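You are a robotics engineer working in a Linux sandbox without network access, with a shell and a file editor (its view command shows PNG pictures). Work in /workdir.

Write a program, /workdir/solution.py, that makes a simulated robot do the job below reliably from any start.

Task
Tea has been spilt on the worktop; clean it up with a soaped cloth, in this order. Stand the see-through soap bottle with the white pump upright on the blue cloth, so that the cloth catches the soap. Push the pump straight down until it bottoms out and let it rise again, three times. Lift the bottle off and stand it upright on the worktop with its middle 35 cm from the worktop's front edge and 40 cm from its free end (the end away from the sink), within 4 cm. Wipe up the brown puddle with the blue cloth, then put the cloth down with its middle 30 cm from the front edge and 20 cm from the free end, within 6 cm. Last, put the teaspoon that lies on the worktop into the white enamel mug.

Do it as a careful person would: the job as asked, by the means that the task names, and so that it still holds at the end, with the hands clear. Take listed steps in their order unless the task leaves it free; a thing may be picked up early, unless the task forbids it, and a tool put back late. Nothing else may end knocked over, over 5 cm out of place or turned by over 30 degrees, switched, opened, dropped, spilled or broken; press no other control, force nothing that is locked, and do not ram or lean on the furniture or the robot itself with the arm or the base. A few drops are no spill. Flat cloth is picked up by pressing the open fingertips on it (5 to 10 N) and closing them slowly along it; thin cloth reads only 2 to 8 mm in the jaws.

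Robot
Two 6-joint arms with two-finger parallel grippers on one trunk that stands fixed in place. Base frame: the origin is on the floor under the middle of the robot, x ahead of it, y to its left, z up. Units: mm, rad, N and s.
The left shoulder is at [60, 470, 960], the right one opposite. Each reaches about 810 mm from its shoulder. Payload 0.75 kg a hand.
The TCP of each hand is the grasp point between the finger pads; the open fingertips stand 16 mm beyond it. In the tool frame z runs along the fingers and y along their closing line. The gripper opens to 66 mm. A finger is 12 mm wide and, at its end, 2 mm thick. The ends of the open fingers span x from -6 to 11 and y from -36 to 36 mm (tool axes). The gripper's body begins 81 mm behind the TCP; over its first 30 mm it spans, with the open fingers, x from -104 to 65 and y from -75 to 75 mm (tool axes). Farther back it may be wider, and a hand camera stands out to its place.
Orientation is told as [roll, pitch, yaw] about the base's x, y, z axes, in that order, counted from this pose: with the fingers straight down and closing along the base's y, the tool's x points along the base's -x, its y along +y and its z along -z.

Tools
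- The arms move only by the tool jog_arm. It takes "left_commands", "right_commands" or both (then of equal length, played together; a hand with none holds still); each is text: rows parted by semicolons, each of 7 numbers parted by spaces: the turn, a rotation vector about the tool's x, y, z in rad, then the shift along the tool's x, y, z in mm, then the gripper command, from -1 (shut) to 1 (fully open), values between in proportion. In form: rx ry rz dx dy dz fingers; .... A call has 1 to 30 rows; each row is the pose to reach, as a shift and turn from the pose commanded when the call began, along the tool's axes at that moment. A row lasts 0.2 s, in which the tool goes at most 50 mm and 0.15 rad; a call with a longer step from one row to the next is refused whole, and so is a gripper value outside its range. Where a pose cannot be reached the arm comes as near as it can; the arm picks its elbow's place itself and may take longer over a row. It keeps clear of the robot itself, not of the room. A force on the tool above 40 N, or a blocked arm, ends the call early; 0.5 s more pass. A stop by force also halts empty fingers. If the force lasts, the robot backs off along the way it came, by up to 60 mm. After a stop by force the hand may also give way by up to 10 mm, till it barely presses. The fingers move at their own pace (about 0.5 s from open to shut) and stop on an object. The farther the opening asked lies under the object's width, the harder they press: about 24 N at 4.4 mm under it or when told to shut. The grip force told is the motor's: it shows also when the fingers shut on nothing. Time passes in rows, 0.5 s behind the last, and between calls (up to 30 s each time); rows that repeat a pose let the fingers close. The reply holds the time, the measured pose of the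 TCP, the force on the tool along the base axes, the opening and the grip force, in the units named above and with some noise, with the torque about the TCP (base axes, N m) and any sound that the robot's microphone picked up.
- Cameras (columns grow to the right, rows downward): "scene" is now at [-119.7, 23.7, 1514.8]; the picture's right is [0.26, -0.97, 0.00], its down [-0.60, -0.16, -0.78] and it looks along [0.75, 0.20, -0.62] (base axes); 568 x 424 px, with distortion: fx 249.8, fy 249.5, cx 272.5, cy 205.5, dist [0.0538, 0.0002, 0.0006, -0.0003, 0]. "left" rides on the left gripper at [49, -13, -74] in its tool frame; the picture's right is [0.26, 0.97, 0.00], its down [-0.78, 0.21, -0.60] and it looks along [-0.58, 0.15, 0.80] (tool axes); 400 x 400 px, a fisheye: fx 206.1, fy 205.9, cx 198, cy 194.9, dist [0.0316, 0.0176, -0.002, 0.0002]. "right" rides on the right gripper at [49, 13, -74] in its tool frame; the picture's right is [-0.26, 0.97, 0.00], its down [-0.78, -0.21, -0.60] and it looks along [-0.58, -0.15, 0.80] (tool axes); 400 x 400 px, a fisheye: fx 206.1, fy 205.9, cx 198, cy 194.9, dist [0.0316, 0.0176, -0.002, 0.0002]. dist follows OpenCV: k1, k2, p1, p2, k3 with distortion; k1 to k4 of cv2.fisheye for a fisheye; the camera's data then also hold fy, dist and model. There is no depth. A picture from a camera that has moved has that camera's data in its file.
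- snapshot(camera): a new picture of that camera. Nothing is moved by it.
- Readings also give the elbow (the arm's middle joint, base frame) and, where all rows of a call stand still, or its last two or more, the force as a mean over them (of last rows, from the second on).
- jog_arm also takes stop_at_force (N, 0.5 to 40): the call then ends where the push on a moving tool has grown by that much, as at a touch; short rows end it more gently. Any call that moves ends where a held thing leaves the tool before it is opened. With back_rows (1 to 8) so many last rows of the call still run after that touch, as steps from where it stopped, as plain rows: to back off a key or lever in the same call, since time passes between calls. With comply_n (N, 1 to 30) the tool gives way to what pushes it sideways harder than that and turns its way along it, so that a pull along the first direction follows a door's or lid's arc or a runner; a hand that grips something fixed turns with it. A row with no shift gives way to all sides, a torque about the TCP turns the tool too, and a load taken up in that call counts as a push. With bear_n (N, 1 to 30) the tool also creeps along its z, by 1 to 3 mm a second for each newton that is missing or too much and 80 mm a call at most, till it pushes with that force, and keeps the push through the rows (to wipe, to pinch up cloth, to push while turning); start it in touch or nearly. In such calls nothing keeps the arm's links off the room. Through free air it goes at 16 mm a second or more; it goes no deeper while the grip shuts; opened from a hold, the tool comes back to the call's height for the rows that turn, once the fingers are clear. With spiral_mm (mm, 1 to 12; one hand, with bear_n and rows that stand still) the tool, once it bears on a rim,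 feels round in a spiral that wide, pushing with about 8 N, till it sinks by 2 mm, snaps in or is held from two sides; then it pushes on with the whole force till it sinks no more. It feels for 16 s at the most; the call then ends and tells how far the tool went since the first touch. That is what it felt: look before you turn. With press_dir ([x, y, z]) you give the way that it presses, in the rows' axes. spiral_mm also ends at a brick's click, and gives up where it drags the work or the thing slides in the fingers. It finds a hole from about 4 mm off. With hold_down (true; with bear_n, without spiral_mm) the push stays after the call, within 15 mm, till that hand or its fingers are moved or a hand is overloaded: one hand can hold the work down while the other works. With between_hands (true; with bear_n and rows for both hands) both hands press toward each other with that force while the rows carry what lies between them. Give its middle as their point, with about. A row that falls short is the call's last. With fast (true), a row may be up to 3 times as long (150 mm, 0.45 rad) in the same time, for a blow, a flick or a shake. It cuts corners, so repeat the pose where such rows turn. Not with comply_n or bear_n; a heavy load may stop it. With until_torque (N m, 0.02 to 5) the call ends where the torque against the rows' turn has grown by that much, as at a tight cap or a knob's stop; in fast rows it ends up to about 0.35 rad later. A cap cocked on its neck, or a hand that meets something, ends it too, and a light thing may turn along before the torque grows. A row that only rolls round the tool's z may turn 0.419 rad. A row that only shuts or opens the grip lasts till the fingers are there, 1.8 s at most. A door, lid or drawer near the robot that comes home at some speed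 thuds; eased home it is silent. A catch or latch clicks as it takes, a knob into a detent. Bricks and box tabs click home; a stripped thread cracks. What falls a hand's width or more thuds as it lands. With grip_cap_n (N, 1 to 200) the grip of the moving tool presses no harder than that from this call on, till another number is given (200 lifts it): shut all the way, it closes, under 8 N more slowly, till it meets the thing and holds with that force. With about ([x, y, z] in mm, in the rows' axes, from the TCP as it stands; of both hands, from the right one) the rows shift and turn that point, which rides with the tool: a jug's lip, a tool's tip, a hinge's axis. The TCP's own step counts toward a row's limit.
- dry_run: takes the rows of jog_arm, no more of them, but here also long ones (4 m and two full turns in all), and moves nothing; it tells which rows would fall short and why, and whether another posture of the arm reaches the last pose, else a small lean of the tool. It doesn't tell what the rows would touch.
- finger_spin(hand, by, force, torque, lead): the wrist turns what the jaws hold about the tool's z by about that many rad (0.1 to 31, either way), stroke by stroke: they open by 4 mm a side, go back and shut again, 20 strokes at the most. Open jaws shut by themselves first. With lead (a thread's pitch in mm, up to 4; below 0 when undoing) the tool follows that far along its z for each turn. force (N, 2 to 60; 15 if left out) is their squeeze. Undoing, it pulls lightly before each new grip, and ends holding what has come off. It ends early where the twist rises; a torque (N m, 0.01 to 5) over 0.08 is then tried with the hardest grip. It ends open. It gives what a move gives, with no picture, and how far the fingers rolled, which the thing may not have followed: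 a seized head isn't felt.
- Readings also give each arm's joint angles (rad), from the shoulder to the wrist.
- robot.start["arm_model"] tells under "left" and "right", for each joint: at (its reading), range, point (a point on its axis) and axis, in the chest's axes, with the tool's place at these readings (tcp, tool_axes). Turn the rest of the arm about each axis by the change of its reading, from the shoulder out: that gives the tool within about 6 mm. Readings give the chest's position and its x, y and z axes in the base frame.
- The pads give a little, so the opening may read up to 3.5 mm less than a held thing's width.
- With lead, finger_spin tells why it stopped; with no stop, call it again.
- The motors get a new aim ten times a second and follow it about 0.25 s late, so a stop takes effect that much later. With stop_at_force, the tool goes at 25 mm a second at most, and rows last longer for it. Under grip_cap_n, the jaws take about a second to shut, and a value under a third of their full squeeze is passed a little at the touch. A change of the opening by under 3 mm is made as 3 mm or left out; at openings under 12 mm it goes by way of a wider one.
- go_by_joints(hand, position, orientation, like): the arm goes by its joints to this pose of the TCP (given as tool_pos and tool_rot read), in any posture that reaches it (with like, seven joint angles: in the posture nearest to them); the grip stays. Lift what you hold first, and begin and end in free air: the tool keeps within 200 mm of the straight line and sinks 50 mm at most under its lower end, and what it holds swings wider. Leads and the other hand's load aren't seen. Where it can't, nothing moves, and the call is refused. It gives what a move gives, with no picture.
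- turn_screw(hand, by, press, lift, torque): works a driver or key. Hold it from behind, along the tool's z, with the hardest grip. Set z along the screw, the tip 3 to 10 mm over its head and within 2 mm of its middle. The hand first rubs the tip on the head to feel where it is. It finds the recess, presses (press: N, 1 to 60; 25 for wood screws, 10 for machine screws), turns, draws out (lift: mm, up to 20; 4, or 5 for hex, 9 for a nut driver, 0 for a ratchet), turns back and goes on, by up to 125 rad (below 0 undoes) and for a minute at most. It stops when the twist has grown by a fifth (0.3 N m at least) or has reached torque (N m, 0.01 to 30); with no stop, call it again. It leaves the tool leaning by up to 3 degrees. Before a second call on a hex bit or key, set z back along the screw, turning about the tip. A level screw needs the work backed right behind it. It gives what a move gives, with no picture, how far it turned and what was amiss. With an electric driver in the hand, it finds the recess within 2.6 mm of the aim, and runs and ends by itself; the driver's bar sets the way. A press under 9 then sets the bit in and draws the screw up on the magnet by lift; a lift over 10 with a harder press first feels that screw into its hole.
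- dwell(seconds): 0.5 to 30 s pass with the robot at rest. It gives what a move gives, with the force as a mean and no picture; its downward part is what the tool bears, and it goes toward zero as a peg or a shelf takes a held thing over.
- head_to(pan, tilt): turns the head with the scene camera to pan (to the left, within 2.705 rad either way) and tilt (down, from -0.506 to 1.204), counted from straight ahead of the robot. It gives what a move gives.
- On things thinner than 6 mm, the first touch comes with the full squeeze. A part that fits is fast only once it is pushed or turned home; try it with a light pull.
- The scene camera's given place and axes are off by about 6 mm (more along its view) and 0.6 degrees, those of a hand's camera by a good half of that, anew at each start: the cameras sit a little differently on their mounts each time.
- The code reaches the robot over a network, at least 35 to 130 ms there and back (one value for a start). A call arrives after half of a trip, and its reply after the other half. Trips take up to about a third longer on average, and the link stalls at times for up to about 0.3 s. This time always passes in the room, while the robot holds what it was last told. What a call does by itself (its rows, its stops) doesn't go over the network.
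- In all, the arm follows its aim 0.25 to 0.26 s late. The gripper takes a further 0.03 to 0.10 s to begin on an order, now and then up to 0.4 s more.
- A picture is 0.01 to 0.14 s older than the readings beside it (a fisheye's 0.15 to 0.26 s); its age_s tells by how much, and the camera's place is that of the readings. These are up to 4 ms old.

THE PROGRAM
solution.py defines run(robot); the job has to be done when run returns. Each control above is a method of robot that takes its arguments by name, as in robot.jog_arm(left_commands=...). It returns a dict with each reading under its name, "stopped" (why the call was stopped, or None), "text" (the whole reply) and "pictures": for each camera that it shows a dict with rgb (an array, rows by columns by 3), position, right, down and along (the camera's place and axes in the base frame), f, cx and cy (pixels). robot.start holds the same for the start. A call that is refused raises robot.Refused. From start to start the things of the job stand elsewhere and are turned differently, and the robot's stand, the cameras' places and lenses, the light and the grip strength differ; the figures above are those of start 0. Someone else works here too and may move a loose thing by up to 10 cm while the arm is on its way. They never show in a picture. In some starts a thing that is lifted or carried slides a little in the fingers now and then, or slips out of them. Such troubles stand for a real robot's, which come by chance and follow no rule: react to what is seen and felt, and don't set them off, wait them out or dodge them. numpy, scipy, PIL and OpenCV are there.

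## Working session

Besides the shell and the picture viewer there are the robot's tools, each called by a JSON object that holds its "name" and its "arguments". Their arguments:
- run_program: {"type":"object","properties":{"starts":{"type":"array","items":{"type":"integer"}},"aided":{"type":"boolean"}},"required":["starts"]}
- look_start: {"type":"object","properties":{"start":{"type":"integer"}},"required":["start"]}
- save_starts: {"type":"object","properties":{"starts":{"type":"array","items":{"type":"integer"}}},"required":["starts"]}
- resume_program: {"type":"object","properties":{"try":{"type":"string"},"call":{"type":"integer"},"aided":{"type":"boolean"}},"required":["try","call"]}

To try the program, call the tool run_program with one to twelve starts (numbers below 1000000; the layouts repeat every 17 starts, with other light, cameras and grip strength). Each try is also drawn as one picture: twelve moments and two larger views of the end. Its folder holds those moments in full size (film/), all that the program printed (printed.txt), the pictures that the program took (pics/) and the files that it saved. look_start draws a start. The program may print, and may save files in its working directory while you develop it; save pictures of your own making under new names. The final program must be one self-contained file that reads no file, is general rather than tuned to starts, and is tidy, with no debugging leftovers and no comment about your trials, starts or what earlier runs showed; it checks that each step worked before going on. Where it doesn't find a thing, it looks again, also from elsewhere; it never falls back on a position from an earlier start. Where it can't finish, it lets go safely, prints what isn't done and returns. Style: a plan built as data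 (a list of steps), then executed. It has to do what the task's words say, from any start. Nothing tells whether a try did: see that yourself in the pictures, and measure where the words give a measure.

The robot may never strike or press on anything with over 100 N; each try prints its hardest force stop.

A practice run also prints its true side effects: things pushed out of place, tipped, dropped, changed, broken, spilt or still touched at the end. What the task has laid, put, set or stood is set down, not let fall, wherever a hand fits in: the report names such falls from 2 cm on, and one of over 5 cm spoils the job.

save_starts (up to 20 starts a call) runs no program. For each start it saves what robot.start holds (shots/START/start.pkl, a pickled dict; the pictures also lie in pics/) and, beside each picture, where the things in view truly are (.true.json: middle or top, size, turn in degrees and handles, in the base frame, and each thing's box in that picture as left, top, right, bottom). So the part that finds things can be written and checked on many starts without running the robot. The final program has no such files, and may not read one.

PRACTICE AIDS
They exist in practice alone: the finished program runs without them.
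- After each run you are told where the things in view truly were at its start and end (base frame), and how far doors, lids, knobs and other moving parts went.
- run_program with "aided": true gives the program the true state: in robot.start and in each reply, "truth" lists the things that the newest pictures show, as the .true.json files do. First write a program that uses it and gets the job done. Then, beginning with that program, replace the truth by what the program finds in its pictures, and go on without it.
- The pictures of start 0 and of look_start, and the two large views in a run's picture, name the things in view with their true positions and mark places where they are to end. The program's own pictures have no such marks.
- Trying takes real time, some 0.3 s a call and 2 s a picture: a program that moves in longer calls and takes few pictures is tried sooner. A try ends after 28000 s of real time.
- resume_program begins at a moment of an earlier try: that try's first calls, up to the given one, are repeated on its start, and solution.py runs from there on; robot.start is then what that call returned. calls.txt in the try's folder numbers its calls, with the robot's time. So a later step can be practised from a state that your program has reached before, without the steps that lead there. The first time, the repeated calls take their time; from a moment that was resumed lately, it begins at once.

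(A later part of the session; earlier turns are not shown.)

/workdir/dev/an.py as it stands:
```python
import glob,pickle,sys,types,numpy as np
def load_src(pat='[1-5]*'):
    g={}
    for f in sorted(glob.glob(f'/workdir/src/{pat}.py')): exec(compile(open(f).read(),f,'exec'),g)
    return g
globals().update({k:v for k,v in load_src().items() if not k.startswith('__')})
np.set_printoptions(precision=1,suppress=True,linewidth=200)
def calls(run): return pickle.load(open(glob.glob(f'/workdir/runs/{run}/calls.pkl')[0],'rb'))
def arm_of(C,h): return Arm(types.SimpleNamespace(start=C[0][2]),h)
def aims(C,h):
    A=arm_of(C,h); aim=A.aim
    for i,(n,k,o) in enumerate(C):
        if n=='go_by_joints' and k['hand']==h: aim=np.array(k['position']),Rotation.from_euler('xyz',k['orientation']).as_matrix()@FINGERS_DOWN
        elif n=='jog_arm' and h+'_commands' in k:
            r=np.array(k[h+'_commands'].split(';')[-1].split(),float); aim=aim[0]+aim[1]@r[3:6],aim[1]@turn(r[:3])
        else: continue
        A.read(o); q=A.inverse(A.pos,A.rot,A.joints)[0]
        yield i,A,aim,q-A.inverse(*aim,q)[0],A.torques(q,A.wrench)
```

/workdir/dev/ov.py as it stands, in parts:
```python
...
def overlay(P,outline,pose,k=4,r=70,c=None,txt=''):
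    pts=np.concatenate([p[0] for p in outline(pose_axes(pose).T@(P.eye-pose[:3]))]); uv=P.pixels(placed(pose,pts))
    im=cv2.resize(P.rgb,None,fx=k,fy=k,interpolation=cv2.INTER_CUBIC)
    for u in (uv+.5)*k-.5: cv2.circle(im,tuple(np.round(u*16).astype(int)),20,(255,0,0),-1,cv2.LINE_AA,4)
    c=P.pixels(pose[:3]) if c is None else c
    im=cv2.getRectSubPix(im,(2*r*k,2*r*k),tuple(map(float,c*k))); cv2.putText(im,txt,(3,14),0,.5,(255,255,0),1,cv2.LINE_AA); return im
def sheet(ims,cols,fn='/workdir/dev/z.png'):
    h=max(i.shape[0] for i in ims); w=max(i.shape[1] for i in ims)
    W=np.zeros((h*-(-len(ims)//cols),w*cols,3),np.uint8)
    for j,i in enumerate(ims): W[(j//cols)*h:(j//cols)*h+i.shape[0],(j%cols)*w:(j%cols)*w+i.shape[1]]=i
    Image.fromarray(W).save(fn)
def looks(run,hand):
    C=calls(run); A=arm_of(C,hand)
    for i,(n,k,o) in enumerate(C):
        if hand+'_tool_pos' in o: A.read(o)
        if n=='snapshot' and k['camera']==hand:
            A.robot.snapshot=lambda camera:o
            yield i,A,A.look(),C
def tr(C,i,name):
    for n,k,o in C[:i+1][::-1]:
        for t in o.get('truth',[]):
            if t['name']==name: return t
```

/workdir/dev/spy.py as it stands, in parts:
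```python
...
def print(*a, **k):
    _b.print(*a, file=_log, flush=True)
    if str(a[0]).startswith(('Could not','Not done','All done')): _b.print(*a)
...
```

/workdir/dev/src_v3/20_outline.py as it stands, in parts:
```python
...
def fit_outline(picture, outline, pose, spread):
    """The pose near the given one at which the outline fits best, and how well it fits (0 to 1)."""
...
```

```bash
cd /workdir; cat src/40_arm.py
```

```text
# ---------------------------------------------------------------- the arms

class Arm:
    """One arm: its kinematics, its readings and moves that allow for its joints' friction."""

    JOINTS = [0, 1, 3, 4, 5, 6]
    SPARE = 25.0                                                # near full stretch, friction reads as a great force
    STIFFNESS = np.array([1000.0, 195, 300, 200, 200, 200])     # N m per rad

    def __init__(self, robot, hand):
        self.robot, self.hand = robot, hand
        model = robot.start["arm_model"][hand]
        chest, chest_axes = np.array(robot.start["chest position"]), np.array(robot.start["chest axes"])
        self.zero, self.limits = (np.array(model[key])[self.JOINTS] for key in ("at", "range"))
        self.pivots = np.array(model["point"])[self.JOINTS] @ chest_axes + chest
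        self.axles = np.array([unit(a) for a in np.array(model["axis"])[self.JOINTS] @ chest_axes])
        self.zero_pos = np.array(model["tcp"]) @ chest_axes + chest
        self.zero_rot = Rotation.from_matrix((np.array(model["tool_axes"]) @ chest_axes).T).as_matrix()
        self.shoulder, elbow, wrist = self.pivots[[1, 2, 4]]
        self.arm_length = np.linalg.norm(elbow - self.shoulder) + np.linalg.norm(wrist - elbow)
        self.hand_length = np.linalg.norm(self.zero_pos - wrist)
        self.read(robot.start)
        self.aim, self.grip = (self.pos, self.rot), self.width      # what was last commanded
        self.camera_error = None
        self.load = 0.0                                             # weight of what is held, in N

    def read(self, reply):
        self.pos = np.array(reply[f"{self.hand}_tool_pos"])
        self.rot = Rotation.from_euler("xyz", reply[f"{self.hand}_tool_rot"]).as_matrix() @ FINGERS_DOWN
        self.joints = np.array(reply[f"{self.hand}_joint angles"])[self.JOINTS]
        self.wrench = np.r_[reply[f"{self.hand}_wrist_force"], reply[f"{self.hand}_wrist_torque"]]
        self.width = reply[f"{self.hand}_width"]
        self.stopped = reply["stopped"]

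    def at(self, point):
        """Where a point of the tool frame is now."""
        return self.pos + self.rot @ point

    def forward(self, joints):
        """Position and axes of the tool, and the joints' pivots and axles."""
        rot, shift, pivots, axles = np.eye(3), np.zeros(3), [], []
        for pivot, axle, angle in zip(self.pivots, self.axles, joints - self.zero):
            pivots.append(rot @ pivot + shift)
            axles.append(rot @ axle)
            step = turn(axle * angle)
            shift, rot = shift + rot @ (pivot - step @ pivot), rot @ step
        return rot @ self.zero_pos + shift, rot @ self.zero_rot, np.array(pivots), np.array(axles)

    def inverse(self, pos, rot, joints):
        """Joint angles near the given ones for a pose, and by how many mm they miss it."""
        for _ in range(40):
            now, axes, pivots, axles = self.forward(joints)
            error = np.r_[pos - now, 200 * turn_between(axes, rot)]
            if np.linalg.norm(error) < 0.05:
                break
            jacobian = np.vstack([np.cross(axles, now - pivots).T, 200 * axles.T])
            step = np.linalg.solve(jacobian.T @ jacobian + 25 * np.eye(6), jacobian.T @ error)
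            joints = np.clip(joints + step * min(1, 0.3 / np.abs(step).max()), *self.limits.T)
        return joints, np.linalg.norm(error)

    def posture(self, pos, rot):
        """Joint angles that reach a pose with the wrist bent the same way as at rest."""
        waist = self.zero[0] + (self.bearing(pos) - self.bearing(self.zero_pos)) * self.axles[0, 2]
        upper = self.inverse(pos, rot, np.array([waist, 0.2, 1.5, 0, 0.8, 0]))[0][:3]
        for forearm, roll in itertools.product((0, 1.5, -1.5), (0, 2, -2)):
            joints, miss = self.inverse(pos, rot, np.r_[upper, forearm, 0.8, roll])
            if miss < 1 and joints[4] > 0:
                return joints
        raise Trouble(f"the {self.hand} arm cannot reach there")

    def bearing(self, place):
        return heading_of(np.asarray(place) - self.shoulder)

    def spare_reach(self, pos, rot):
        return self.arm_length - np.linalg.norm(pos - self.hand_length * rot[:, 2] - self.shoulder)

    def within_reach(self, pos, rot):
        """The place, drawn toward the shoulder on its level as far as the arm needs to reach it."""
        wrist = pos - self.hand_length * rot[:, 2] - self.shoulder
        most = np.sqrt(max((self.arm_length - self.SPARE) ** 2 - wrist[2] ** 2, 0))
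        return pos - max(np.hypot(*wrist[:2]) - most, 0) * toward(heading_of(wrist))

    def leaning(self, place, least=0.1):
        """Axes of the hand, leaning outward no more than is needed to bring the fingertips to a place."""
        for lean in np.arange(least, 0.95, 0.02):
            rot = hand_axes(self.bearing(place), lean)
            if self.spare_reach(place - rot @ TIP, rot) > self.SPARE:
                break
        return rot

    def lags(self, joints):
        """How far each joint rests from its command after turning forward, and after turning back."""
        pos, _, pivots, axles = self.forward(joints)
        sag = np.cross(axles, pos - pivots) @ (-self.load * UP) / 1000 / self.STIFFNESS
        return (sag + np.array([-4, 1, -2, -6, -4, -5]) / 1000,
                sag + np.array([4, 0.068 * apart(pos, self.shoulder), 15, 4, 7, 5]) / 1000)

    def send(self, poses, grip=None, **options):
        """Command the poses as they are, with the jaws opened to grip mm (one value, or one for each pose)."""
        rows, last = [], self.aim
        for (pos, rot), self.grip in zip(poses, np.broadcast_to(self.grip if grip is None else grip, len(poses))):
            spin = turn_between(last[1], rot)
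            count = int(max(np.linalg.norm(pos - last[0]) / 45, np.linalg.norm(spin) / 0.14)) + 1
            rows += [(last[0] + (pos - last[0]) * k / count, turn(spin * k / count) @ last[1], self.grip)
                     for k in range(1, count + 1)]
            last = pos, rot
        for first in range(0, len(rows), 30):
            (pos, rot), batch = self.aim, rows[first:first + 30]
            numbers = [(*turn_between(rot, r) @ rot, *(p - pos) @ rot, np.clip(2 * g / OPEN - 1, -1, 1))
                       for p, r, g in batch]
            text = "; ".join(" ".join(f"{v:.4f}" for v in row) for row in numbers)
            self.read(self.robot.jog_arm(**{f"{self.hand}_commands": text}, **options))
            self.aim = batch[-1][:2]
            if self.stopped:
                self.aim = self.pos, self.rot
                raise (Slipped if "left the tool" in self.stopped else Trouble)(self.stopped)

    def follow(self, poses, grip=None):
        """Go through poses in free air, commanding each joint as far beyond as friction will hold it back."""
        joints = self.inverse(self.pos, self.rot, self.joints)[0]
        lag = np.clip(joints - self.inverse(*self.aim, joints)[0], -0.15, 0.15)
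        commands = []
        for pos, rot in poses:
            ahead, miss = self.inverse(pos, rot, joints)
            if miss > 25:
                raise Trouble(f"the {self.hand} arm cannot go that way")
            change, joints = ahead - joints, ahead
            lag += np.clip(np.where(change > 0, *self.lags(joints)) - lag, -10 * abs(change), 10 * abs(change))
            commands.append(self.forward(joints - lag)[:2])
        self.send(commands + commands[-1:] * 2, grip)
        self.aim = self.forward(self.inverse(self.pos, self.rot, self.joints)[0] - lag)[:2]
        if np.linalg.norm(self.pos - poses[-1][0]) > 25:
            raise Trouble(f"the {self.hand} arm did not get where it was sent")

    def move(self, pos, rot=None, pace=25, grip=None):
        """Go along a straight line, pace mm a row."""
        spin = turn_between(self.rot, self.rot if rot is None else rot)
        count = int(max(np.linalg.norm(pos - self.pos), 250 * np.linalg.norm(spin)) / pace) + 1
        self.follow([(self.pos + (pos - self.pos) * k / count, turn(spin * k / count) @ self.rot)
                     for k in range(1, count + 1)], grip)
        print('     miss', self.pos - pos)  #D

    def travel(self, joints, grip=None, pace=0.11):
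        """Turn all joints evenly to a posture, pace rad a row at most."""
        count = int(np.abs((joints - self.joints) * [1.5, 1.5, 1.5, 1, 1, 1]).max() / pace) + 1
        self.follow([self.forward(between)[:2] for between in np.linspace(self.joints, joints, count + 1)[1:]], grip)
        print('     miss', self.pos - self.forward(joints)[0])  #D

    def jaws(self, grip):
        self.send([self.aim] * 3, grip)

    def lower(self, most, slack=2):
        """Sink in small steps till the hand, or what it holds, rests on something. Tells whether it does.

        Friction may swallow as many first steps as slack.
        """
        floor = self.pos[2] - most
        while self.pos[2] > floor:
            before = self.pos[2]
            self.send([(self.aim[0] - 3 * UP, self.aim[1])] * 2)
            slack = 0 if before - self.pos[2] > 1 else slack - 1
            if slack < 0:
                return True
        return False

    def bear(self, force, shifts, grip=None):
        """Press straight down with a force, while going through level shifts from where the hand is."""
        pos, rot = self.aim
        self.send([(pos + shift, rot) for shift in shifts], grip, bear_n=force, press_dir=(-UP @ rot).tolist())
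        self.aim = at_height(self.aim[0], self.pos[2] - force), rot

    def look(self):
        """A picture of the hand's camera, its place corrected by where it sees the fingertips."""
        data = self.robot.snapshot(camera=self.hand)["pictures"][self.hand]
        if self.camera_error is None:
            fingers = [tuple(part @ self.rot.T for part in piece[:3]) + piece[3:] for piece in finger_outline(self.width)]
            pose, fit = fit_outline(Picture(data), lambda eye: fingers, np.r_[self.pos, 0, 0, 0], [4, 4, 4, 0, 0, 0])
            self.camera_error = (pose[:3] - self.pos) @ self.rot
            print('camera', self.camera_error, round(fit, 2))  #D
        return Picture(data, -self.rot @ self.camera_error)
```

```bash
cd /workdir; sed -n 1,290p src/50_job.py
```

```text
# ---------------------------------------------------------------- the job

class Job:
    """The arms, and what is known so far."""

    GAZES = [(0.15, 0.8), (0.35, 0.72), (-0.1, 0.88)]       # pan and tilt of the head
    LOOKOUTS = [(200, 620), (250, 250), (380, 520)]         # where a hand looks, from the front edge and the free end

    def __init__(self, robot):
        self.robot = robot
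        self.left, self.right = Arm(robot, "left"), Arm(robot, "right")
        self.gaze = self.worktop = self.puddle = self.tea = None
        self.holding = None                 # the arm that holds the cloth or the spoon
        self.scene_error = np.zeros(3)      # from where the scene camera sees a place to where the left hand finds it
        self.pushes, self.spoon_in_mug = 0, False

    def scene(self, gaze=GAZES[0]):
        if gaze != self.gaze:
            self.robot.head_to(pan=gaze[0], tilt=gaze[1])
            self.gaze = gaze
        return Picture(self.robot.snapshot(camera="scene")["pictures"]["scene"])

    def pictures(self):
        """Pictures of the worktop: from the head, and then from a hand held high over it."""
        yield from map(self.scene, self.GAZES)
        for lookout in self.LOOKOUTS if self.worktop and not self.holding else ():
            place = self.worktop.place(*lookout)
            arm = min((self.left, self.right), key=lambda one: apart(one.shoulder, place))
            rot = hand_axes(arm.bearing(place), 0.5)
            arm.travel(arm.posture(arm.within_reach(place - 320 * rot[:, 2], rot), rot), OPEN)
            picture = arm.look()
            arm.travel(arm.zero)
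            yield picture

    def find(self, finder):
        """Look for a thing from one place after another."""
        for picture in self.pictures():
            try:
                return finder(picture, self.worktop)
            except Trouble as trouble:
                print('not found', trouble)  #D
                reason = trouble
        raise reason

    def withdraw(self):
        """Set down what is held, and bring both hands back to their rest."""
        arm = self.holding
        if arm and arm.width > 1.2:
            with contextlib.suppress(Trouble):
                arm.move(arm.pos - 5 * UP)
                arm.lower(140)
        self.holding = None
        for arm in (self.left, self.right):
            if arm.width < OPEN - 3:
                arm.jaws(OPEN)
            if np.linalg.norm(arm.pos - arm.zero_pos) > 25:
                clear = arm.pos - 90 * arm.rot[:, 2]
                arm.move(arm.within_reach(at_height(clear, max(clear[2], WORKTOP_Z + 130)), arm.rot))
                arm.travel(arm.zero)


def is_surveyed(job):
    return job.puddle is not None


def survey(job):
    job.worktop = job.find(lambda picture, _: Worktop(picture))
    job.puddle = job.tea = job.find(find_puddle)
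    print('corner', job.worktop.corner, 'tea', job.tea.mean(0), len(job.tea))  #D


# ---------------------------------------------------------------- the bottle

def see_bottle(picture, doubt, *guesses):
    """The bottle's pose in a picture, if it is within about doubt mm of one of the guessed poses."""
    spread = [doubt, doubt, 7, 0.05, 0.05, 0.12]
    collar, fit = max((fit_outline(picture, bottle_outline, guess, spread) for guess in guesses), key=lambda f: f[1])
    print('bottle fit', collar[:3], np.degrees(collar[3:]).round(), round(fit, 2))  #D
    if fit < 0.22 or apart(collar, guesses[0]) > 15 + 2 * doubt:
        raise Trouble("the bottle is not where it was expected")
    return collar


class HeldBottle:
    """The bottle in the fingers, where it may slide down and swing to a side."""

    def __init__(self, arm, collar):
        self.arm, self.standing = arm, collar
        self.note(collar)

    def note(self, collar):
        self.grip, self.axes = (collar[:3] - self.arm.pos) @ self.arm.rot, self.arm.rot.T @ pose_axes(collar)

    def pose(self):
        axes = self.arm.rot @ self.axes
        return np.r_[self.arm.at(self.grip), np.cross(UP, axes[:, 2])[:2], heading_of(axes[:, 0])]

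    def height(self):
        return self.pose()[2] - self.standing[2]

    def righting(self):
        """The turn that brings the bottle upright again, if it hangs plainly askew."""
        spin = np.r_[self.standing[3:5] - self.pose()[3:5], 0]
        return spin * (np.linalg.norm(spin) > 0.08)

    def look(self):
        slides = [(0, 0), (18, 0), (32, 0), (25, 0.2), (25, -0.2)]
        guesses = [self.pose() + np.r_[-drop * UP, swing * self.arm.rot[:2, 2], 0] for drop, swing in slides]
        self.note(see_bottle(self.arm.look(), 4, *guesses))
        print('   grip', self.grip - PAD, 'clear', round(self.height()), 'w', self.arm.width)  #D

    def move(self, place, height, swing=0.0):
        rot = turn(swing * UP) @ turn(self.righting()) @ self.arm.rot
        self.arm.move(at_height(place, self.standing[2] + height) - rot @ self.grip, rot, pace=12)
        if self.arm.width < 4:
            raise Slipped("the bottle slipped out")
        self.look()

    def set_down(self):
        """Stand the bottle where it is, and bring the open fingers to its collar, where they cannot hook the nozzle."""
        arm = self.arm
        if arm.width >= 4:
            with contextlib.suppress(Trouble):
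                arm.move(arm.pos - 3 * UP)
                arm.lower(self.height() + 15, slack=5)
        arm.load = 0.0
        arm.jaws(48)
        self.look()
        collar = self.pose()
        for _ in range(4):
            way = collar[:3] - arm.at(PAD)
            if np.linalg.norm(way) < 8:
                break
            if abs(way @ arm.rot[:, 1]) > 6:        # a finger may be over the collar: go aside first
                way[2] = 1.5
            arm.move(arm.pos + way, pace=8)
            collar = see_bottle(arm.look(), 6, collar)


def take_bottle(job):
    """Grip the collar from the side, out of the nozzle's way."""
    arm = job.left
    seen = collar = job.find(find_bottle)

    def axes(aside):
        return hand_axes(arm.bearing(seen[:3]) + aside, np.radians(78), np.pi)

    def merit(aside):
        nozzle_ahead = np.cos(arm.bearing(seen[:3]) + aside - seen[5])
        return min(arm.spare_reach(seen[:3], axes(aside)), 35) + 60 * min(nozzle_ahead, -0.2) - 10 * abs(aside)

    level = axes(max(np.radians([-25, -35, -45, -60, 25, 35, 45, 60]), key=merit))
    arm.travel(arm.posture(seen[:3] - level @ (PAD + 160 * UP), level), OPEN)
    for back, doubt in ((85, 18), (35, 8), (0, 6), (0, 4), (0, 4), (0, 4)):
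        collar = see_bottle(arm.look(), doubt, collar)
        print('   in hand', (collar[:3] - arm.at(PAD)) @ arm.rot)  #D
        if np.all(abs((collar[:3] - arm.at(PAD)) @ arm.rot - [1, 0, 0]) < [4.5, 4, 6]):
            break
        rot = turn(np.r_[collar[3:5], 0]) @ level
        arm.move(collar[:3] - rot @ (PAD + back * UP), rot, pace=20 if back else 12)
    else:
        raise Trouble("the fingers did not get round the collar")
    job.scene_error = (collar[:3] - seen[:3]) * [1, 1, 0]
    print('scene error', job.scene_error)  #D
    arm.jaws(0)
    if not 22 < arm.width < 35:
        raise Trouble("the fingers did not close on the collar")
    arm.load = 5.0
    return HeldBottle(arm, collar)


def swing_to(arm, target):
    """The turn of the level hand that leaves its wrist comfortably bent at the target."""
    heading = heading_of(arm.rot[:, 2])
    return arm.bearing(target) + np.copysign(np.radians(25), heading - arm.bearing(arm.pos)) - heading


def carry_bottle(job, bottle, target):
    """Carry the bottle low over the worktop in short stages, watching how it hangs, and stand it at the target."""
    start = at_height(bottle.standing, WORKTOP_Z)
    stages = int(apart(start, target) / 90) + 1
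    swing = swing_to(bottle.arm, target) / stages
    try:
        for stage, place in enumerate(np.linspace(start, target, stages + 1)):
            bottle.move(place, 35, swing if stage else 0.0)
            if bottle.height() < 22 or bottle.righting().any():
                bottle.move(place, 35)
        bottle.move(target, 16)
    finally:
        bottle.set_down()
    job.withdraw()


def is_bottle_on_cloth(job):
    cloth, collar = job.find(find_cloth), job.find(find_bottle)
    outlet = collar[:3] + NOZZLE_REACH * toward(collar[5])
    print('on cloth', round(depth_in(cloth, collar)), round(depth_in(cloth, outlet)), 'nozzle', round(np.degrees(collar[5])))  #D
    return min(depth_in(cloth, collar), depth_in(cloth, outlet)) > BOTTLE_RADIUS + 8


def stand_bottle_on_cloth(job):
    """Stand the bottle so that its nozzle points at the cloth's middle."""
    middle = middle_of(job.find(find_cloth))
    bottle = take_bottle(job)
    nozzle = bottle.standing[5] + swing_to(job.left, middle)
    carry_bottle(job, bottle, middle + job.scene_error - 35 * toward(nozzle))


def is_pump_pushed(job, times):
    return job.pushes >= times


def press_to_stop(arm):
    """Press down till more force sinks the fingertips no farther. Returns the height that they came to."""
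    lowest = np.inf
    with contextlib.suppress(Trouble):      # a stop by force is the bottom, too
        for force, rows in ((15, 12), (18, 6), (19, 6)):
            arm.bear(force, np.zeros((rows, 3)))
            before, lowest = lowest, arm.at(TIP)[2]
            if before - lowest < 1.2:
                break
    return min(lowest, arm.at(TIP)[2])


def push_pump(job, times):
    """Push the pump's head down with the shut fingertips and let it rise, looking at it before each push."""
    if not is_bottle_on_cloth(job):
        return stand_bottle_on_cloth(job)
    arm, collar = job.left, job.find(find_bottle)

    def head(above):
        return placed(collar, (PUMP_TOP_Z - COLLAR_Z) * UP[None])[0] + above * UP

    rot = arm.leaning(head(45))
    arm.travel(arm.posture(head(55) - rot @ TIP, rot), OPEN)
    collar = see_bottle(arm.look(), 14, collar)
    arm.move(head(30) - rot @ TIP, rot)
    while not is_pump_pushed(job, times):
        collar = see_bottle(arm.look(), 5, collar)
        arm.jaws(0)
        arm.move(head(10) - rot @ TIP, rot, pace=8)
        sunk = head(0)[2] - press_to_stop(arm)
        print('PUSH sunk', round(sunk, 1), 'off', (arm.at(TIP) - head(0))[:2], 'lean', round(np.degrees(np.arccos(-rot[2, 2]))))  #D
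        if not 0 < sunk < 2 * PUMP_TRAVEL:
            raise Trouble("the fingertips missed the pump")
        job.pushes += 1
        arm.move(at_height(arm.pos, (head(30) - rot @ TIP)[2]), rot, pace=8)
        arm.jaws(OPEN)
    job.withdraw()


def is_bottle_at(job, spot):
    collar = job.find(find_bottle)
    print('BOTTLE off', (collar[:3] - job.worktop.place(spot.from_front, spot.from_end))[:2])  #D
    return apart(collar, job.worktop.place(spot.from_front, spot.from_end)) < spot.within


def stand_bottle_at(job, spot):
    bottle = take_bottle(job)
    carry_bottle(job, bottle, job.worktop.place(spot.from_front, spot.from_end) + job.scene_error)


# ---------------------------------------------------------------- the cloth

def pinch_cloth(job):
    """Press the open fingertips on the cloth's middle and close them slowly."""
    arm, cloth = job.left, job.find(find_cloth)
    middle = middle_of(cloth)
    place = middle + job.scene_error
    rot = arm.leaning(place + 40 * UP, least=0.5)
    arm.travel(arm.posture(arm.within_reach(place + 90 * UP - rot @ TIP, rot), rot), OPEN)
    below = TopView(arm.look(), WORKTOP_Z + 5, place, half=max(0.5 * depth_in(cloth, middle), 10))
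    blue = is_blue(below.rgb)
    print('blue', blue.mean(), (~blue & (below.grey > 45)).mean(), depth_in(cloth, middle))  #D
    if blue.sum() <= 3 * np.sum(~blue & (below.grey > 45)):
        raise Trouble("the cloth is not where it was expected")
    arm.move(place + 18 * UP - rot @ TIP, rot, pace=15)
    arm.bear(7, np.zeros((12, 3)))
    with contextlib.suppress(Slipped):      # folds come and go between the closing fingers
        arm.bear(7, np.zeros((14, 3)), grip=np.linspace(OPEN, 0, 14))
    arm.bear(7, np.zeros((4, 3)), grip=0)
    if arm.width < 1.2:
        raise Trouble("the fingers caught no cloth")
    job.holding = arm


def drag_cloth(job, place, beyond=0.0):
    """Draw the cloth to a place, with the hand leaning so that it can reach so much beyond."""
```

```bash
cd /workdir; sed -n 290,570p src/50_job.py; cat dev/mk.sh dev/sm.sh dev/lg.sh dev/ed.py
```

```text
    """Draw the cloth to a place, with the hand leaning so that it can reach so much beyond."""
    arm = job.left
    rot = arm.leaning(at_height(place, WORKTOP_Z + 40) + beyond * toward(arm.bearing(place)), least=0.5)
    if arm.at(TIP)[2] < WORKTOP_Z + 20:
        arm.move(arm.pos + 20 * UP, pace=10)
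    arm.move(at_height(place, WORKTOP_Z + 32) - rot @ TIP, rot, pace=18)
    if arm.width < 1.2:
        raise Slipped("the cloth slipped out")


def is_tea_gone(job):
    """Whether the place of the puddle is in plain view and clean."""
    picture, middle = job.scene(), job.puddle.mean(0)
    tea = find_tea(picture, job.worktop, 30)
    tea = tea[np.linalg.norm(tea - middle, axis=1) < 110]
    job.tea = tea if len(tea) else job.puddle
    view = TopView(picture, WORKTOP_Z, middle, half=160)
    there = np.linalg.norm(view.points - middle, axis=-1) < np.linalg.norm(job.puddle - middle, axis=1).max()
    print('TEA left', len(tea), 'hidden', view.odd(job.worktop)[there].mean())  #D
    return len(tea) == 0 and view.odd(job.worktop)[there].mean() < 0.1


def wipe_puddle(job):
    """Rub to and fro over the tea in three lanes, and draw the cloth aside."""
    arm, worktop = job.left, job.worktop
    middle = job.tea.mean(0) + job.scene_error
    radius = max(np.linalg.norm(job.tea - job.tea.mean(0), axis=1).max(), 30)
    if not job.holding:
        pinch_cloth(job)
    lanes = [[middle + radius * (depth * worktop.back + lane * worktop.along) for depth in (-1.3, 1.1)]
             for lane in (0, -0.65, 0.65)]
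    drag_cloth(job, lanes[0][0], beyond=2.2 * radius)
    arm.move(arm.pos - 15 * UP, pace=8)
    arm.bear(7, np.zeros((6, 3)))
    for near, far in lanes:
        here = at_height(arm.at(TIP), WORKTOP_Z)
        arm.bear(7, np.vstack([np.linspace(*leg)[1:] for leg in ((here, near, 4), (near, far, 10), (far, near, 10))]) - here)
    drag_cloth(job, job.puddle.mean(0) - 230 * worktop.back - 50 * worktop.along)


def is_cloth_at(job, spot):
    if job.holding:
        return False
    middle = middle_of(job.find(find_cloth))
    print('CLOTH off', (middle - job.worktop.place(spot.from_front, spot.from_end))[:2])  #D
    return apart(middle, job.worktop.place(spot.from_front, spot.from_end)) < spot.within


def lay_cloth_at(job, spot):
    """Draw the cloth to the spot, and as much beyond as its middle trails the fingers."""
    arm, goal = job.left, job.worktop.place(spot.from_front, spot.from_end) + job.scene_error
    if not job.holding:
        pinch_cloth(job)
    way = goal - at_height(arm.at(TIP), WORKTOP_Z)
    drag_cloth(job, goal + unit(way) * min(0.4 * np.linalg.norm(way), 55))
    arm.move(arm.pos - 15 * UP, pace=8)
    job.holding = None
    job.withdraw()


# ---------------------------------------------------------------- the spoon

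def clearance(pos, rot, posts):
    """How far the hand's bulk keeps from the worktop and from upright cylinders (middle, radius, height)."""
    points = pos + BULK @ rot.T
    heights = points[:, 2] - WORKTOP_Z
    return min(heights.min(), *(np.maximum(np.hypot(*(points - middle)[:, :2].T) - radius, heights - height).min()
                                for middle, radius, height in posts))


def posts_of(rim, collar):
    """Cylinders round the mug, its handle wherever that points, the bottle and its nozzle."""
    return [(rim, MUG_RADIUS + 3, MUG_HEIGHT), (rim, MUG_RADIUS + 35, MUG_HEIGHT - 8),
            (collar[:3], BOTTLE_RADIUS, PUMP_TOP_Z), (collar[:3] + 45 * toward(collar[5]), 25, PUMP_TOP_Z)]


class HeldSpoon:
    """The spoon in the fingers, where the hand's camera sees the end of its handle."""

    def __init__(self, arm, middle, heading, leans):
        self.arm, self.leans = arm, leans
        self.way = unit(toward(heading) @ arm.rot * [1, 0, 1])      # to the bowl's tip, in the tool frame
        self.tip = TIP - 7 * UP + self.way * (SPOON_LENGTH / 2 + (middle - arm.at(TIP)) @ toward(heading))
        self.edges = self.handle_edges(arm.look())
        self.trail = []                                             # postures on the way to the mug

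    def handle_edges(self, picture):
        """How plainly edges run along the handle's end, for each place across it."""
        along, across = (grid[..., None] for grid in np.mgrid[18:36:0.4, -10:10:0.4])
        points = TIP - 6 * UP - along * self.way + across * [0, 1, 0]
        strip = picture.sample(picture.log_colour(0.8).mean(-1), self.arm.pos + points @ self.arm.rot.T)
        return ndimage.gaussian_filter1d(edges_along(strip, 0.04).mean(0), 1)

    def look(self):
        """A picture of the hand's camera, if it shows the handle where it was."""
        self.trail.append(self.arm.joints)
        if self.arm.width < 0.6:
            raise Slipped("the spoon slipped out")
        picture, weights = self.arm.look(), np.maximum(self.edges - 0.5 * self.edges.max(), 0)
        edges = ndimage.maximum_filter1d(self.handle_edges(picture), 5)
        print('handle', round(weights @ edges / (weights @ self.edges), 2), 'ref', round(self.edges.max(), 2))  #D
        if weights @ edges < 0.35 * weights @ self.edges:
            raise Trouble("the spoon has shifted in the fingers")
        return picture


def is_handy(leans):
    """Whether a pinch, leaning so far toward the bowl and to a side, will let the bowl hang into the mug."""
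    return leans[0] > 0.12 and abs(leans[1]) < 0.12


def take_spoon(job, posts):
    """Pinch the handle from above and lift it. An awkward pinch goes near the neck, which lies higher."""
    arm = job.right
    middle, heading = job.find(find_spoon)

    def pose(leans, height):
        place = at_height(middle + (-18 if is_handy(leans) else 3) * toward(heading), WORKTOP_Z + height)
        twist = np.clip((heading - arm.bearing(place) + np.pi) % (2 * np.pi) - np.pi, -2.95, 2.95)
        rot = turn(leans[1] * toward(heading)) @ hand_axes(arm.bearing(place) + twist, leans[0])
        return place - rot @ TIP, rot

    def merit(leans):
        return (2 * min(arm.spare_reach(*pose(leans, 15)), Arm.SPARE) + 5 * min(clearance(*pose(leans, 0), posts), 12)
                + 8 * is_handy(leans) - 20 * abs(leans[0] - 0.3) - 150 * abs(leans[1]))

    leans = max(itertools.product(np.arange(-0.6, 0.5, 0.05), np.arange(-0.3, 0.31, 0.05)), key=merit)
    print('leans', np.array(leans), round(merit(leans)))  #D
    if arm.spare_reach(*pose(leans, 15)) < 0 or clearance(*pose(leans, 0), posts) < -15:
        raise Trouble("the hand cannot get at the spoon")
    hover, rot = pose(leans, 115)
    arm.travel(arm.posture(arm.within_reach(hover, rot), rot), OPEN)
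    for doubt, height, grip in ((55, 35, OPEN), (25, 12, 26)):
        middle, heading = see_spoon(arm.look(), job.worktop, middle, heading, doubt)
        arm.move(*pose(leans, height), pace=12, grip=grip)
    if not arm.lower(28):
        raise Trouble("the fingers did not find the worktop")
    arm.send([(arm.aim[0] + 4 * UP, arm.aim[1])] * 6, [22, 18, 14, 0, 0, 0])
    if not 0.6 < arm.width < 14:
        raise Trouble("the fingers did not close on the spoon's handle")
    job.holding = arm
    spoon = HeldSpoon(arm, middle, heading, leans)
    arm.move(arm.within_reach(arm.pos + 110 * UP, arm.rot), pace=15)
    return spoon


def lay_spoon_down(job, spoon, rim):
    """Lay the spoon where it is easy to take, drawing it backward on the way down so that its bowl trails."""
    arm, ahead = job.right, -job.worktop.along
    places = [job.worktop.place(90, from_end) for from_end in (660, 610, 710, 560, 510)]
    rot = hand_axes(heading_of(ahead), max(spoon.leans[0], -0.3))
    pos = max(places, key=lambda place: min(apart(place, rim), 150)) + 12 * UP - rot @ TIP
    above = arm.posture(arm.within_reach(pos + 100 * UP + 60 * ahead, rot), rot)
    for joints in [*reversed(spoon.trail), above]:
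        arm.travel(joints, pace=0.09)
    arm.move(arm.within_reach(pos, rot), rot, pace=12)
    arm.lower(25)
    arm.send([(arm.aim[0] + 11 * UP, arm.aim[1])] * 2)
    job.holding = None
    job.withdraw()


def mug_poses(arm, spoon, rim, aside):
    """The hand's poses: looking at the mug, with the spoon's bowl over it, and with the bowl on its bottom."""
    heading = arm.bearing(rim) + aside

    def bringing_tip(place):
        for lean in np.arange(0.97, 1.5, 0.02):
            rot = hand_axes(heading, lean, np.pi)
            if arm.spare_reach(place - rot @ spoon.tip, rot) > Arm.SPARE:
                break
        return place - rot @ spoon.tip, rot

    look = hand_axes(heading, 0.7, np.pi)
    return ((rim - look @ [25, 50, 170], look), bringing_tip(rim + 30 * UP),
            bringing_tip(rim - (MUG_HEIGHT - 15) * UP - 12 * toward(heading)))


def has_mug_moved(job, rim):
    with contextlib.suppress(Trouble):      # the hand may hide it
        return apart(find_mug(job.scene(), job.worktop), rim) > 25


def is_spoon_in_mug(job):
    return job.spoon_in_mug


def put_spoon_in_mug(job):
    """Look into the mug, stand the spoon's bowl on its bottom, let go and look into it again."""
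    arm = job.right
    seen, collar = job.find(find_mug), job.find(find_bottle)
    spoon = take_spoon(job, posts_of(seen, collar))
    if not is_handy(spoon.leans):
        return lay_spoon_down(job, spoon, seen)

    def merit(aside):
        poses = mug_poses(arm, spoon, seen, aside)
        return (min(Arm.SPARE, *(arm.spare_reach(*pose) for pose in poses))
                + min(25, *(clearance(*pose, posts_of(seen, collar)) for pose in poses))
                + 7 * job.worktop.holds(poses[0][0] + poses[0][1] @ spoon.tip, 50) - 5 * abs(aside))

    aside = max(np.radians([20, -20, 30, -30, 40, -40]), key=merit)
    try:
        arm.travel(arm.posture(*mug_poses(arm, spoon, seen, aside)[0]), pace=0.09)
        rim = at_height(see_mug(spoon.look(), seen), seen[2])
        look, over, down = mug_poses(arm, spoon, rim, aside)
        print('choice', round(np.degrees(aside)), [round(np.degrees(np.arccos(-p[1][2, 2]))) for p in (over, down)], round(merit(aside)), 'tip', spoon.tip, 'w', arm.width)  #D
        arm.move(*over, pace=15)
        spoon.look()
        if has_mug_moved(job, seen):
            raise Trouble("the mug has been moved")
        arm.move(*down, pace=10)
        arm.lower(5)
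    except Trouble:
        if arm.width >= 0.6:
            lay_spoon_down(job, spoon, seen)
        raise
    job.holding = None
    arm.jaws(20)
    arm.move(arm.pos - 30 * arm.rot[:, 2] + 40 * UP, pace=15)
    arm.move(*look, grip=OPEN)
    picture = arm.look()
    job.spoon_in_mug = shows_handle(picture, see_mug(picture, rim))
    job.withdraw()


# ---------------------------------------------------------------- the plan

Spot = namedtuple("Spot", "from_front from_end within")
Step = namedtuple("Step", "name is_done action arguments", defaults=[()])

PLAN = [
    Step("look over the worktop", is_surveyed, survey),
    Step("stand the bottle on the cloth", is_bottle_on_cloth, stand_bottle_on_cloth),
    Step("push the pump three times", is_pump_pushed, push_pump, [3]),
    Step("stand the bottle at its place", is_bottle_at, stand_bottle_at, [Spot(350, 400, 20)]),
    Step("wipe up the puddle", is_tea_gone, wipe_puddle),
    Step("put the cloth down at its place", is_cloth_at, lay_cloth_at, [Spot(300, 200, 33)]),
    Step("put the spoon into the mug", is_spoon_in_mug, put_spoon_in_mug),
    Step("see that the bottle is still at its place", is_bottle_at, stand_bottle_at, [Spot(350, 400, 30)]),
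    Step("see that the cloth is still at its place", is_cloth_at, lay_cloth_at, [Spot(300, 200, 48)]),
]
TRIES = 6


def carry_out(job, step):
    """Act till the step's check holds. Tells whether it does."""
    for tries_left in range(TRIES, -1, -1):
        try:
            if step.is_done(job, *step.arguments):
                return True
            if tries_left:
                step.action(job, *step.arguments)
        except (Trouble, job.robot.Refused) as trouble:
            print(f"Could not {step.name}: {trouble}")
            if isinstance(trouble, Slipped):
                job.holding = None
            recover(job)
    return False


def recover(job):
    for _ in range(3):
        with contextlib.suppress(Trouble, job.robot.Refused):
            return job.withdraw()


def run(robot):
    job = Job(robot)
    for index, step in enumerate(PLAN):
        print('=====', step.name)  #D
        if not carry_out(job, step):
            recover(job)
            print("Not done: " + "; ".join(left.name for left in PLAN[index:]))
            return
    print("All done.")
#!/bin/bash
cd /workdir; cat src/[1-5]*.py ${1:+dev/$1.py} dev/spy.py > solution.py; python -m py_compile solution.py
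#!/bin/bash
# summary of a run: sm.sh RUN [from] [to]
sed -n "/${2:-=====}/,/${3:-ZZZZ}/p" /workdir/runs/$1/log.txt | grep -v "TEXT\|  #\|miss\|^edge" | sed "s/ \+/ /g; s/\[ /[/g; s/\.\([0-9]\)[0-9]*\([] ]\)/.\1\2/g" | cut -c1-${W:-130}
#!/bin/bash
# compact log: lg.sh RUN [from-pattern] [to-pattern]
sed -n "/${2:-=====}/,/${3:-ZZZZ}/p" /workdir/runs/$1/log.txt | grep -v "TEXT \['left_mean\|snapshot\|TEXT \['stops so far" | sed "s/, 'press_dir[^}]*//; s/ \+/ /g; s/, / /g" | cut -c1-${W:-170}
def sub(f,a,b):
    f='/workdir/src/'+{1:'10_geometry',2:'20_outline',3:'30_scene',4:'40_arm',5:'50_job'}[f]+'.py'
    s=open(f).read(); assert s.count(a)==1,(f,a,s.count(a)); open(f,'w').write(s.replace(a,b))
```

```bash
cd /workdir; ls runs | tail -12; W=200 dev/lg.sh 020_start32 "stand the bottle at its place" "wipe up" | tail -45; ls runs/020_start32; cat dev/spy.py
```

```text
019_start31
019_start33
020_start18
020_start21
020_start25
020_start26
020_start28
020_start29
020_start31
020_start32
020_start46
020_start48
 miss [-1.79 -0.27 -1.1 ]
bottle fit [ 495.14 206.06 1083.98] [ -3. -1. 202.] 0.36
 in hand [-2. -2.24 35.68]
 #78 t135.5 L jog5 [495.4 206.2 1081.4] F [-11.8 5.4 -1.4] w 65.8 
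 miss [ 0.54 -0.21 0.38]
bottle fit [ 495.15 205.29 1081.52] [ -4. -2. 203.] 0.39
 in hand [-2.8 0.7 0.61]
scene error [23.49 3.34 0. ]
 #80 t137.7 L jog3 [495.8 205.8 1081.8] F [-11.2 4.4 0.8] w 28.0 
 #81 t139.3 L jog5 [495.4 205.8 1115.7] F [1.9 0.8 -14.6] w 28.0 
 miss [-0.4 0. -1.1]
bottle fit [ 494.91 205.68 1115.44] [ -3. -2. -161.] 0.37
 grip [-3.28 0.47 -0.11] clear 34 w 28.0
 #83 t145.5 L jog9 [545.7 145.5 1120.6] F [-16.5 7.6 -8.4] w 28.0 
 miss [ 0.7 -0.15 3.82]
bottle fit [ 545.34 145.83 1120.35] [ -2. -2. -157.] 0.35
 grip [-3.32 0.14 -0.42] clear 39 w 28.0
 #85 t151.4 L jog9 [592.6 85.1 1115.8] F [-19.8 11.5 -6.7] w 27.6 
 miss [-1.63 -0.36 -0.97]
bottle fit [ 591.89 85.79 1115.51] [ -2. -2. -157.] 0.34
 grip [-3.43 0.28 -0.9 ] clear 34 w 27.6
 #87 t157.4 L jog9 [643.6 23.9 1114.9] F [-28.3 13.7 -6.6] w 27.6 
 miss [-0.33 -1.43 -1.91]
bottle fit [ 642.61 24.33 1114.29] [ -2. -1. -160.] 0.39
 grip [-3.74 0.68 -0.74] clear 33 w 27.6
 #89 t162.2 L jog4 [647.7 28.1 1088.8] F [9.1 -4.7 1.1] w 27.6 stopped in row 4 (left hand): the force on the tool passed its limit at 40 N (the readings are from after the stop); the commanded pose i
 #90 t163.4 L jog3 [648.4 28.5 1088.0] F [-17.4 10.7 -5.0] w 27.6 
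 miss [0.7 0.4 2.2]
 #91 t164.4 L jog2 [648.6 28.4 1088.3] F [9.1 -3.9 0.5] w 27.6 
 #92 t165.4 L jog2 [648.6 28.4 1086.0] F [8.7 -3.4 1.6] w 27.6 
 #93 t166.4 L jog2 [649.0 28.2 1084.4] F [4.5 -1.1 1.5] w 27.6 
 #94 t167.4 L jog2 [648.6 28.1 1077.2] F [10.9 -5.0 0.1] w 27.6 
 #95 t168.4 L jog2 [648.8 28.0 1077.6] F [5.3 -0.7 0.8] w 27.6 
 #96 t170.0 L jog3 [649.5 28.1 1078.8] F [14.7 -6.9 0.7] w 47.9 
bottle fit [ 652.55 26.65 1075.43] [ -2. -1. -158.] 0.39
 grip [-5.93 -2.03 3.17] clear -6 w 47.9
Could not stand the bottle at its place: stopped in row 4 (left hand): the force on the tool passed its limit at 40 N (the readings are from after the stop); the commanded pose is now the measured one
 #98 t175.3 L jog3 [649.4 28.4 1077.9] F [10.5 -5.7 1.1] w 65.8 
 #99 t177.3 L jog7 [604.0 110.1 1107.1] F [22.4 -9.4 -0.6] w 65.8 
 miss [-3.38 3.14 16.45]
 #100 t183.7 L jog29 [299.5 467.7 1155.2] F [10.9 -0.3 8.4] w 65.8 
 miss [-1.1 -1.9 -2.5]
bottle score 0.33 [ 617.66 27.96 1114. ]
BOTTLE off [-2.09 5.25]
===== wipe up the puddle
calls.pkl
calls.txt
film
film.png
log.txt
pics
printed.txt
solution.py

# ---- development wrapper
import pickle as _pk, builtins as _b, traceback as _tb
np.set_printoptions(precision=2, suppress=True, linewidth=200)
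_log = open('log.txt', 'w'); _calls = []
def print(*a, **k):
    _b.print(*a, file=_log, flush=True)
    if str(a[0]).startswith(('Could not','Not done','All done')): _b.print(*a)
class _Spy:
    def __init__(s, r): s._r = r; s.start = r.start; s.Refused = r.Refused; s.last = r.start; _calls.append(('start', {}, r.start))
    def __getattr__(s, n):
        f = getattr(s._r, n)
        def g(**k):
            o = f(**k); _calls.append((n, k, o)); s.last = o
            h = k.get('hand') or ('left' if 'left_commands' in k else 'right' if 'right_commands' in k else None)
            opt = {a: b for a, b in k.items() if 'commands' not in a and a not in ('hand', 'orientation', 'like', 'position')}
            if h and h + '_tool_pos' in o:
                print(f"  #{len(_calls)-1} t{o['t']} {h[0].upper()} {n[:3]}{k.get(h+'_commands','').count(';')+1}", o[h+'_tool_pos'], 'F', o[h+'_wrist_force'], 'w', o[h+'_width'], opt or '', o['stopped'] or '', o.get('sound', ''))
                known = ('tool_pos','tool_rot','wrist_force','wrist_torque','width','grip_force','joint angles','elbow','chest','head pan','joints allow')
                ex = [l for l in o['text'].split('\n') if not l.startswith('t:') and not any(x in l[:30] for x in known)]
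                if ex: print('     TEXT', ex)
            else: print(f"  #{len(_calls)-1} {n}", opt)
            return o
        return g
_run = run
def run(robot):
    try: _run(_Spy(robot))
    except Exception: print(_tb.format_exc()); _b.print(_tb.format_exc()[-300:])
    finally: _pk.dump(_calls, open('calls.pkl', 'wb'))
def truth(robot, name):
    for n, k, o in _calls[::-1]:
        for t in o.get('truth', []):
            if t['name'] == name: return t
```

```bash
cd /workdir; W=200 dev/sm.sh 020_start25 "push the pump" "stand the bottle at"; cat dev/ov.py | head -80
```

```text
===== push the pump three times
bottle score 0.3 [492.1 181.5 1114. ]
on cloth 97 110 nozzle 203
bottle score 0.3 [492.1 181.5 1114. ]
bottle fit [491.3 187.7 1058.0] [1. -1. 201.] 0.21
Could not push the pump three times: the bottle is not where it was expected
bottle score 0.3 [492.1 181.5 1114. ]
on cloth 97 110 nozzle 203
bottle score 0.3 [492.1 181.5 1114. ]
bottle fit [493.6 181.9 1053.4] [-4. -0. 198.] 0.23
bottle fit [480.9 190.5 1076.1 ] [-2. -4. 202.] 0.26
PUSH sunk 13.1 off [-3.2 0.7] lean 28
bottle fit [479.6 189.7 1077.7] [-4. -5. 205.] 0.27
PUSH sunk 15.4 off [3.1 0.0] lean 28
bottle fit [479.5 189.1 1079.2] [-4. -4. 203.] 0.27
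PUSH sunk 16.4 off [-1.4 0.5] lean 28
===== stand the bottle at its place
from an import *
from PIL import Image
def overlay(P,outline,pose,k=4,r=70,c=None,txt=''):
    pts=np.concatenate([p[0] for p in outline(pose_axes(pose).T@(P.eye-pose[:3]))]); uv=P.pixels(placed(pose,pts))
    im=cv2.resize(P.rgb,None,fx=k,fy=k,interpolation=cv2.INTER_CUBIC)
    for u in (uv+.5)*k-.5: cv2.circle(im,tuple(np.round(u*16).astype(int)),20,(255,0,0),-1,cv2.LINE_AA,4)
    c=P.pixels(pose[:3]) if c is None else c
    im=cv2.getRectSubPix(im,(2*r*k,2*r*k),tuple(map(float,c*k))); cv2.putText(im,txt,(3,14),0,.5,(255,255,0),1,cv2.LINE_AA); return im
def sheet(ims,cols,fn='/workdir/dev/z.png'):
    h=max(i.shape[0] for i in ims); w=max(i.shape[1] for i in ims)
    W=np.zeros((h*-(-len(ims)//cols),w*cols,3),np.uint8)
    for j,i in enumerate(ims): W[(j//cols)*h:(j//cols)*h+i.shape[0],(j%cols)*w:(j%cols)*w+i.shape[1]]=i
    Image.fromarray(W).save(fn)
def looks(run,hand):
    C=calls(run); A=arm_of(C,hand)
    for i,(n,k,o) in enumerate(C):
        if hand+'_tool_pos' in o: A.read(o)
        if n=='snapshot' and k['camera']==hand:
            A.robot.snapshot=lambda camera:o
            yield i,A,A.look(),C
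def tr(C,i,name):
    for n,k,o in C[:i+1][::-1]:
        for t in o.get('truth',[]):
            if t['name']==name: return t
```

```bash
cd /workdir; cat dev/an.py; for r in runs/01[789]_* runs/020_*; do echo -n "$(basename $r) "; sed -n '/===== push the pump/,/===== stand the bottle at/p' $r/log.txt | grep "bottle fit" | awk '{printf "%s ", $NF}'; echo; done
```

```text
import glob,pickle,sys,types,numpy as np
def load_src(pat='[1-5]*'):
    g={}
    for f in sorted(glob.glob(f'/workdir/src/{pat}.py')): exec(compile(open(f).read(),f,'exec'),g)
    return g
globals().update({k:v for k,v in load_src().items() if not k.startswith('__')})
np.set_printoptions(precision=1,suppress=True,linewidth=200)
def calls(run): return pickle.load(open(glob.glob(f'/workdir/runs/{run}/calls.pkl')[0],'rb'))
def arm_of(C,h): return Arm(types.SimpleNamespace(start=C[0][2]),h)
def aims(C,h):
    A=arm_of(C,h); aim=A.aim
    for i,(n,k,o) in enumerate(C):
        if n=='go_by_joints' and k['hand']==h: aim=np.array(k['position']),Rotation.from_euler('xyz',k['orientation']).as_matrix()@FINGERS_DOWN
        elif n=='jog_arm' and h+'_commands' in k:
            r=np.array(k[h+'_commands'].split(';')[-1].split(),float); aim=aim[0]+aim[1]@r[3:6],aim[1]@turn(r[:3])
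        else: continue
        A.read(o); q=A.inverse(A.pos,A.rot,A.joints)[0]
        yield i,A,aim,q-A.inverse(*aim,q)[0],A.torques(q,A.wrench)
017_start14 
017_start5 
017_start6 
018_start0 0.36 0.34 0.32 0.32 
018_start1 0.33 0.33 0.32 0.33 
018_start11 0.36 0.32 0.3 0.3 
018_start13 0.34 0.34 0.34 0.32 
018_start15 0.33 0.3 0.29 0.3 
018_start4 0.37 0.35 0.32 0.34 
018_start7 0.35 0.34 0.36 0.33 
018_start8 0.32 0.33 0.32 0.31 
019_start17 0.39 0.33 0.33 0.33 
019_start19 0.3 0.31 0.28 0.29 
019_start20 0.38 0.34 0.35 0.36 
019_start22 0.31 0.31 0.3 0.3 
019_start23 0.33 0.33 0.31 0.34 
019_start24 0.35 0.34 0.35 0.31 
019_start26 0.35 0.3 0.29 0.29 
019_start27 0.37 0.35 0.32 0.36 
019_start29 0.37 0.34 0.33 0.33 
019_start30 0.38 0.34 0.33 0.33 
019_start31 0.37 0.3 0.28 0.31 
019_start33 0.39 0.35 0.35 0.36 
020_start18 0.39 0.37 0.34 0.32 
020_start21 0.34 0.33 0.3 0.32 
020_start25 0.21 0.23 0.26 0.27 0.27 
020_start26 0.35 0.3 0.31 0.31 
020_start28 0.33 0.3 0.29 0.31 
020_start29 0.37 0.32 0.31 0.33 
020_start31 0.39 0.3 0.28 0.31 
020_start32 0.31 0.33 0.29 0.3 
020_start46 0.35 0.31 0.32 0.32 
020_start48 0.3 0.27 0.27 0.29 
```

```bash
cd /workdir/dev; cat > t51.py <<'E'
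from ov import *
run='020_start25'
ims=[]
for i,A,P,C in looks(run,'left'):
    if A.rot[2,2]<-0.8 and A.pos[2]>1120 and len(ims)<6 and i<70:
        print(i,A.pos, tr(C,i,'soap bottle') or [t['name'] for t in C[0][2]['truth']])
        g=np.array([492.1,181.5,1070,0,0,np.radians(203)])
        for guess,sp in ((g,[14,14,7,.05,.05,.12]),(np.array([480.9,190.5,1076.1,-.03,-.07,np.radians(202)]),[4,4,4,.03,.03,.05])):
            pose,fit=fit_outline(P,bottle_outline,guess,sp); print('   ',pose[:3],np.degrees(pose[3:]),round(fit,3))
            ims.append(overlay(P,bottle_outline,pose,k=3,r=80,txt=f'{i} {fit:.2f}'))
sheet(ims,2)
E
python t51.py
```

```text
camera [ 2.7 -2.6 -2.8] 0.62
45 [ 489.8  182.6 1188.6] ['soap pump bottle', 'microfibre cloth', 'soap pump', 'left sink unit worktop', 'teaspoon', 'enamel mug']
    [ 492.5  187.6 1058.2] [  1.5  -3.1 201.1] 0.208
    [ 484.9  188.4 1069.2] [  0.5  -3.4 200.3] 0.217
52 [ 489.2  183.8 1185.4] ['soap pump bottle', 'microfibre cloth', 'soap pump', 'left sink unit worktop', 'teaspoon', 'enamel mug']
    [ 483.1  188.  1071.7] [ -2.3  -2.4 201.5] 0.253
    [ 485.9  188.1 1067.8] [  0.6  -3.6 201. ] 0.222
54 [ 492.3  186.5 1140. ] ['soap pump bottle', 'microfibre cloth', 'soap pump', 'left sink unit worktop', 'teaspoon', 'enamel mug']
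    [ 479.7  191.5 1077.9] [ -2.2  -4.5 207.3] 0.249
    [ 479.8  191.4 1077.6] [ -2.2  -4.5 207.6] 0.25
```

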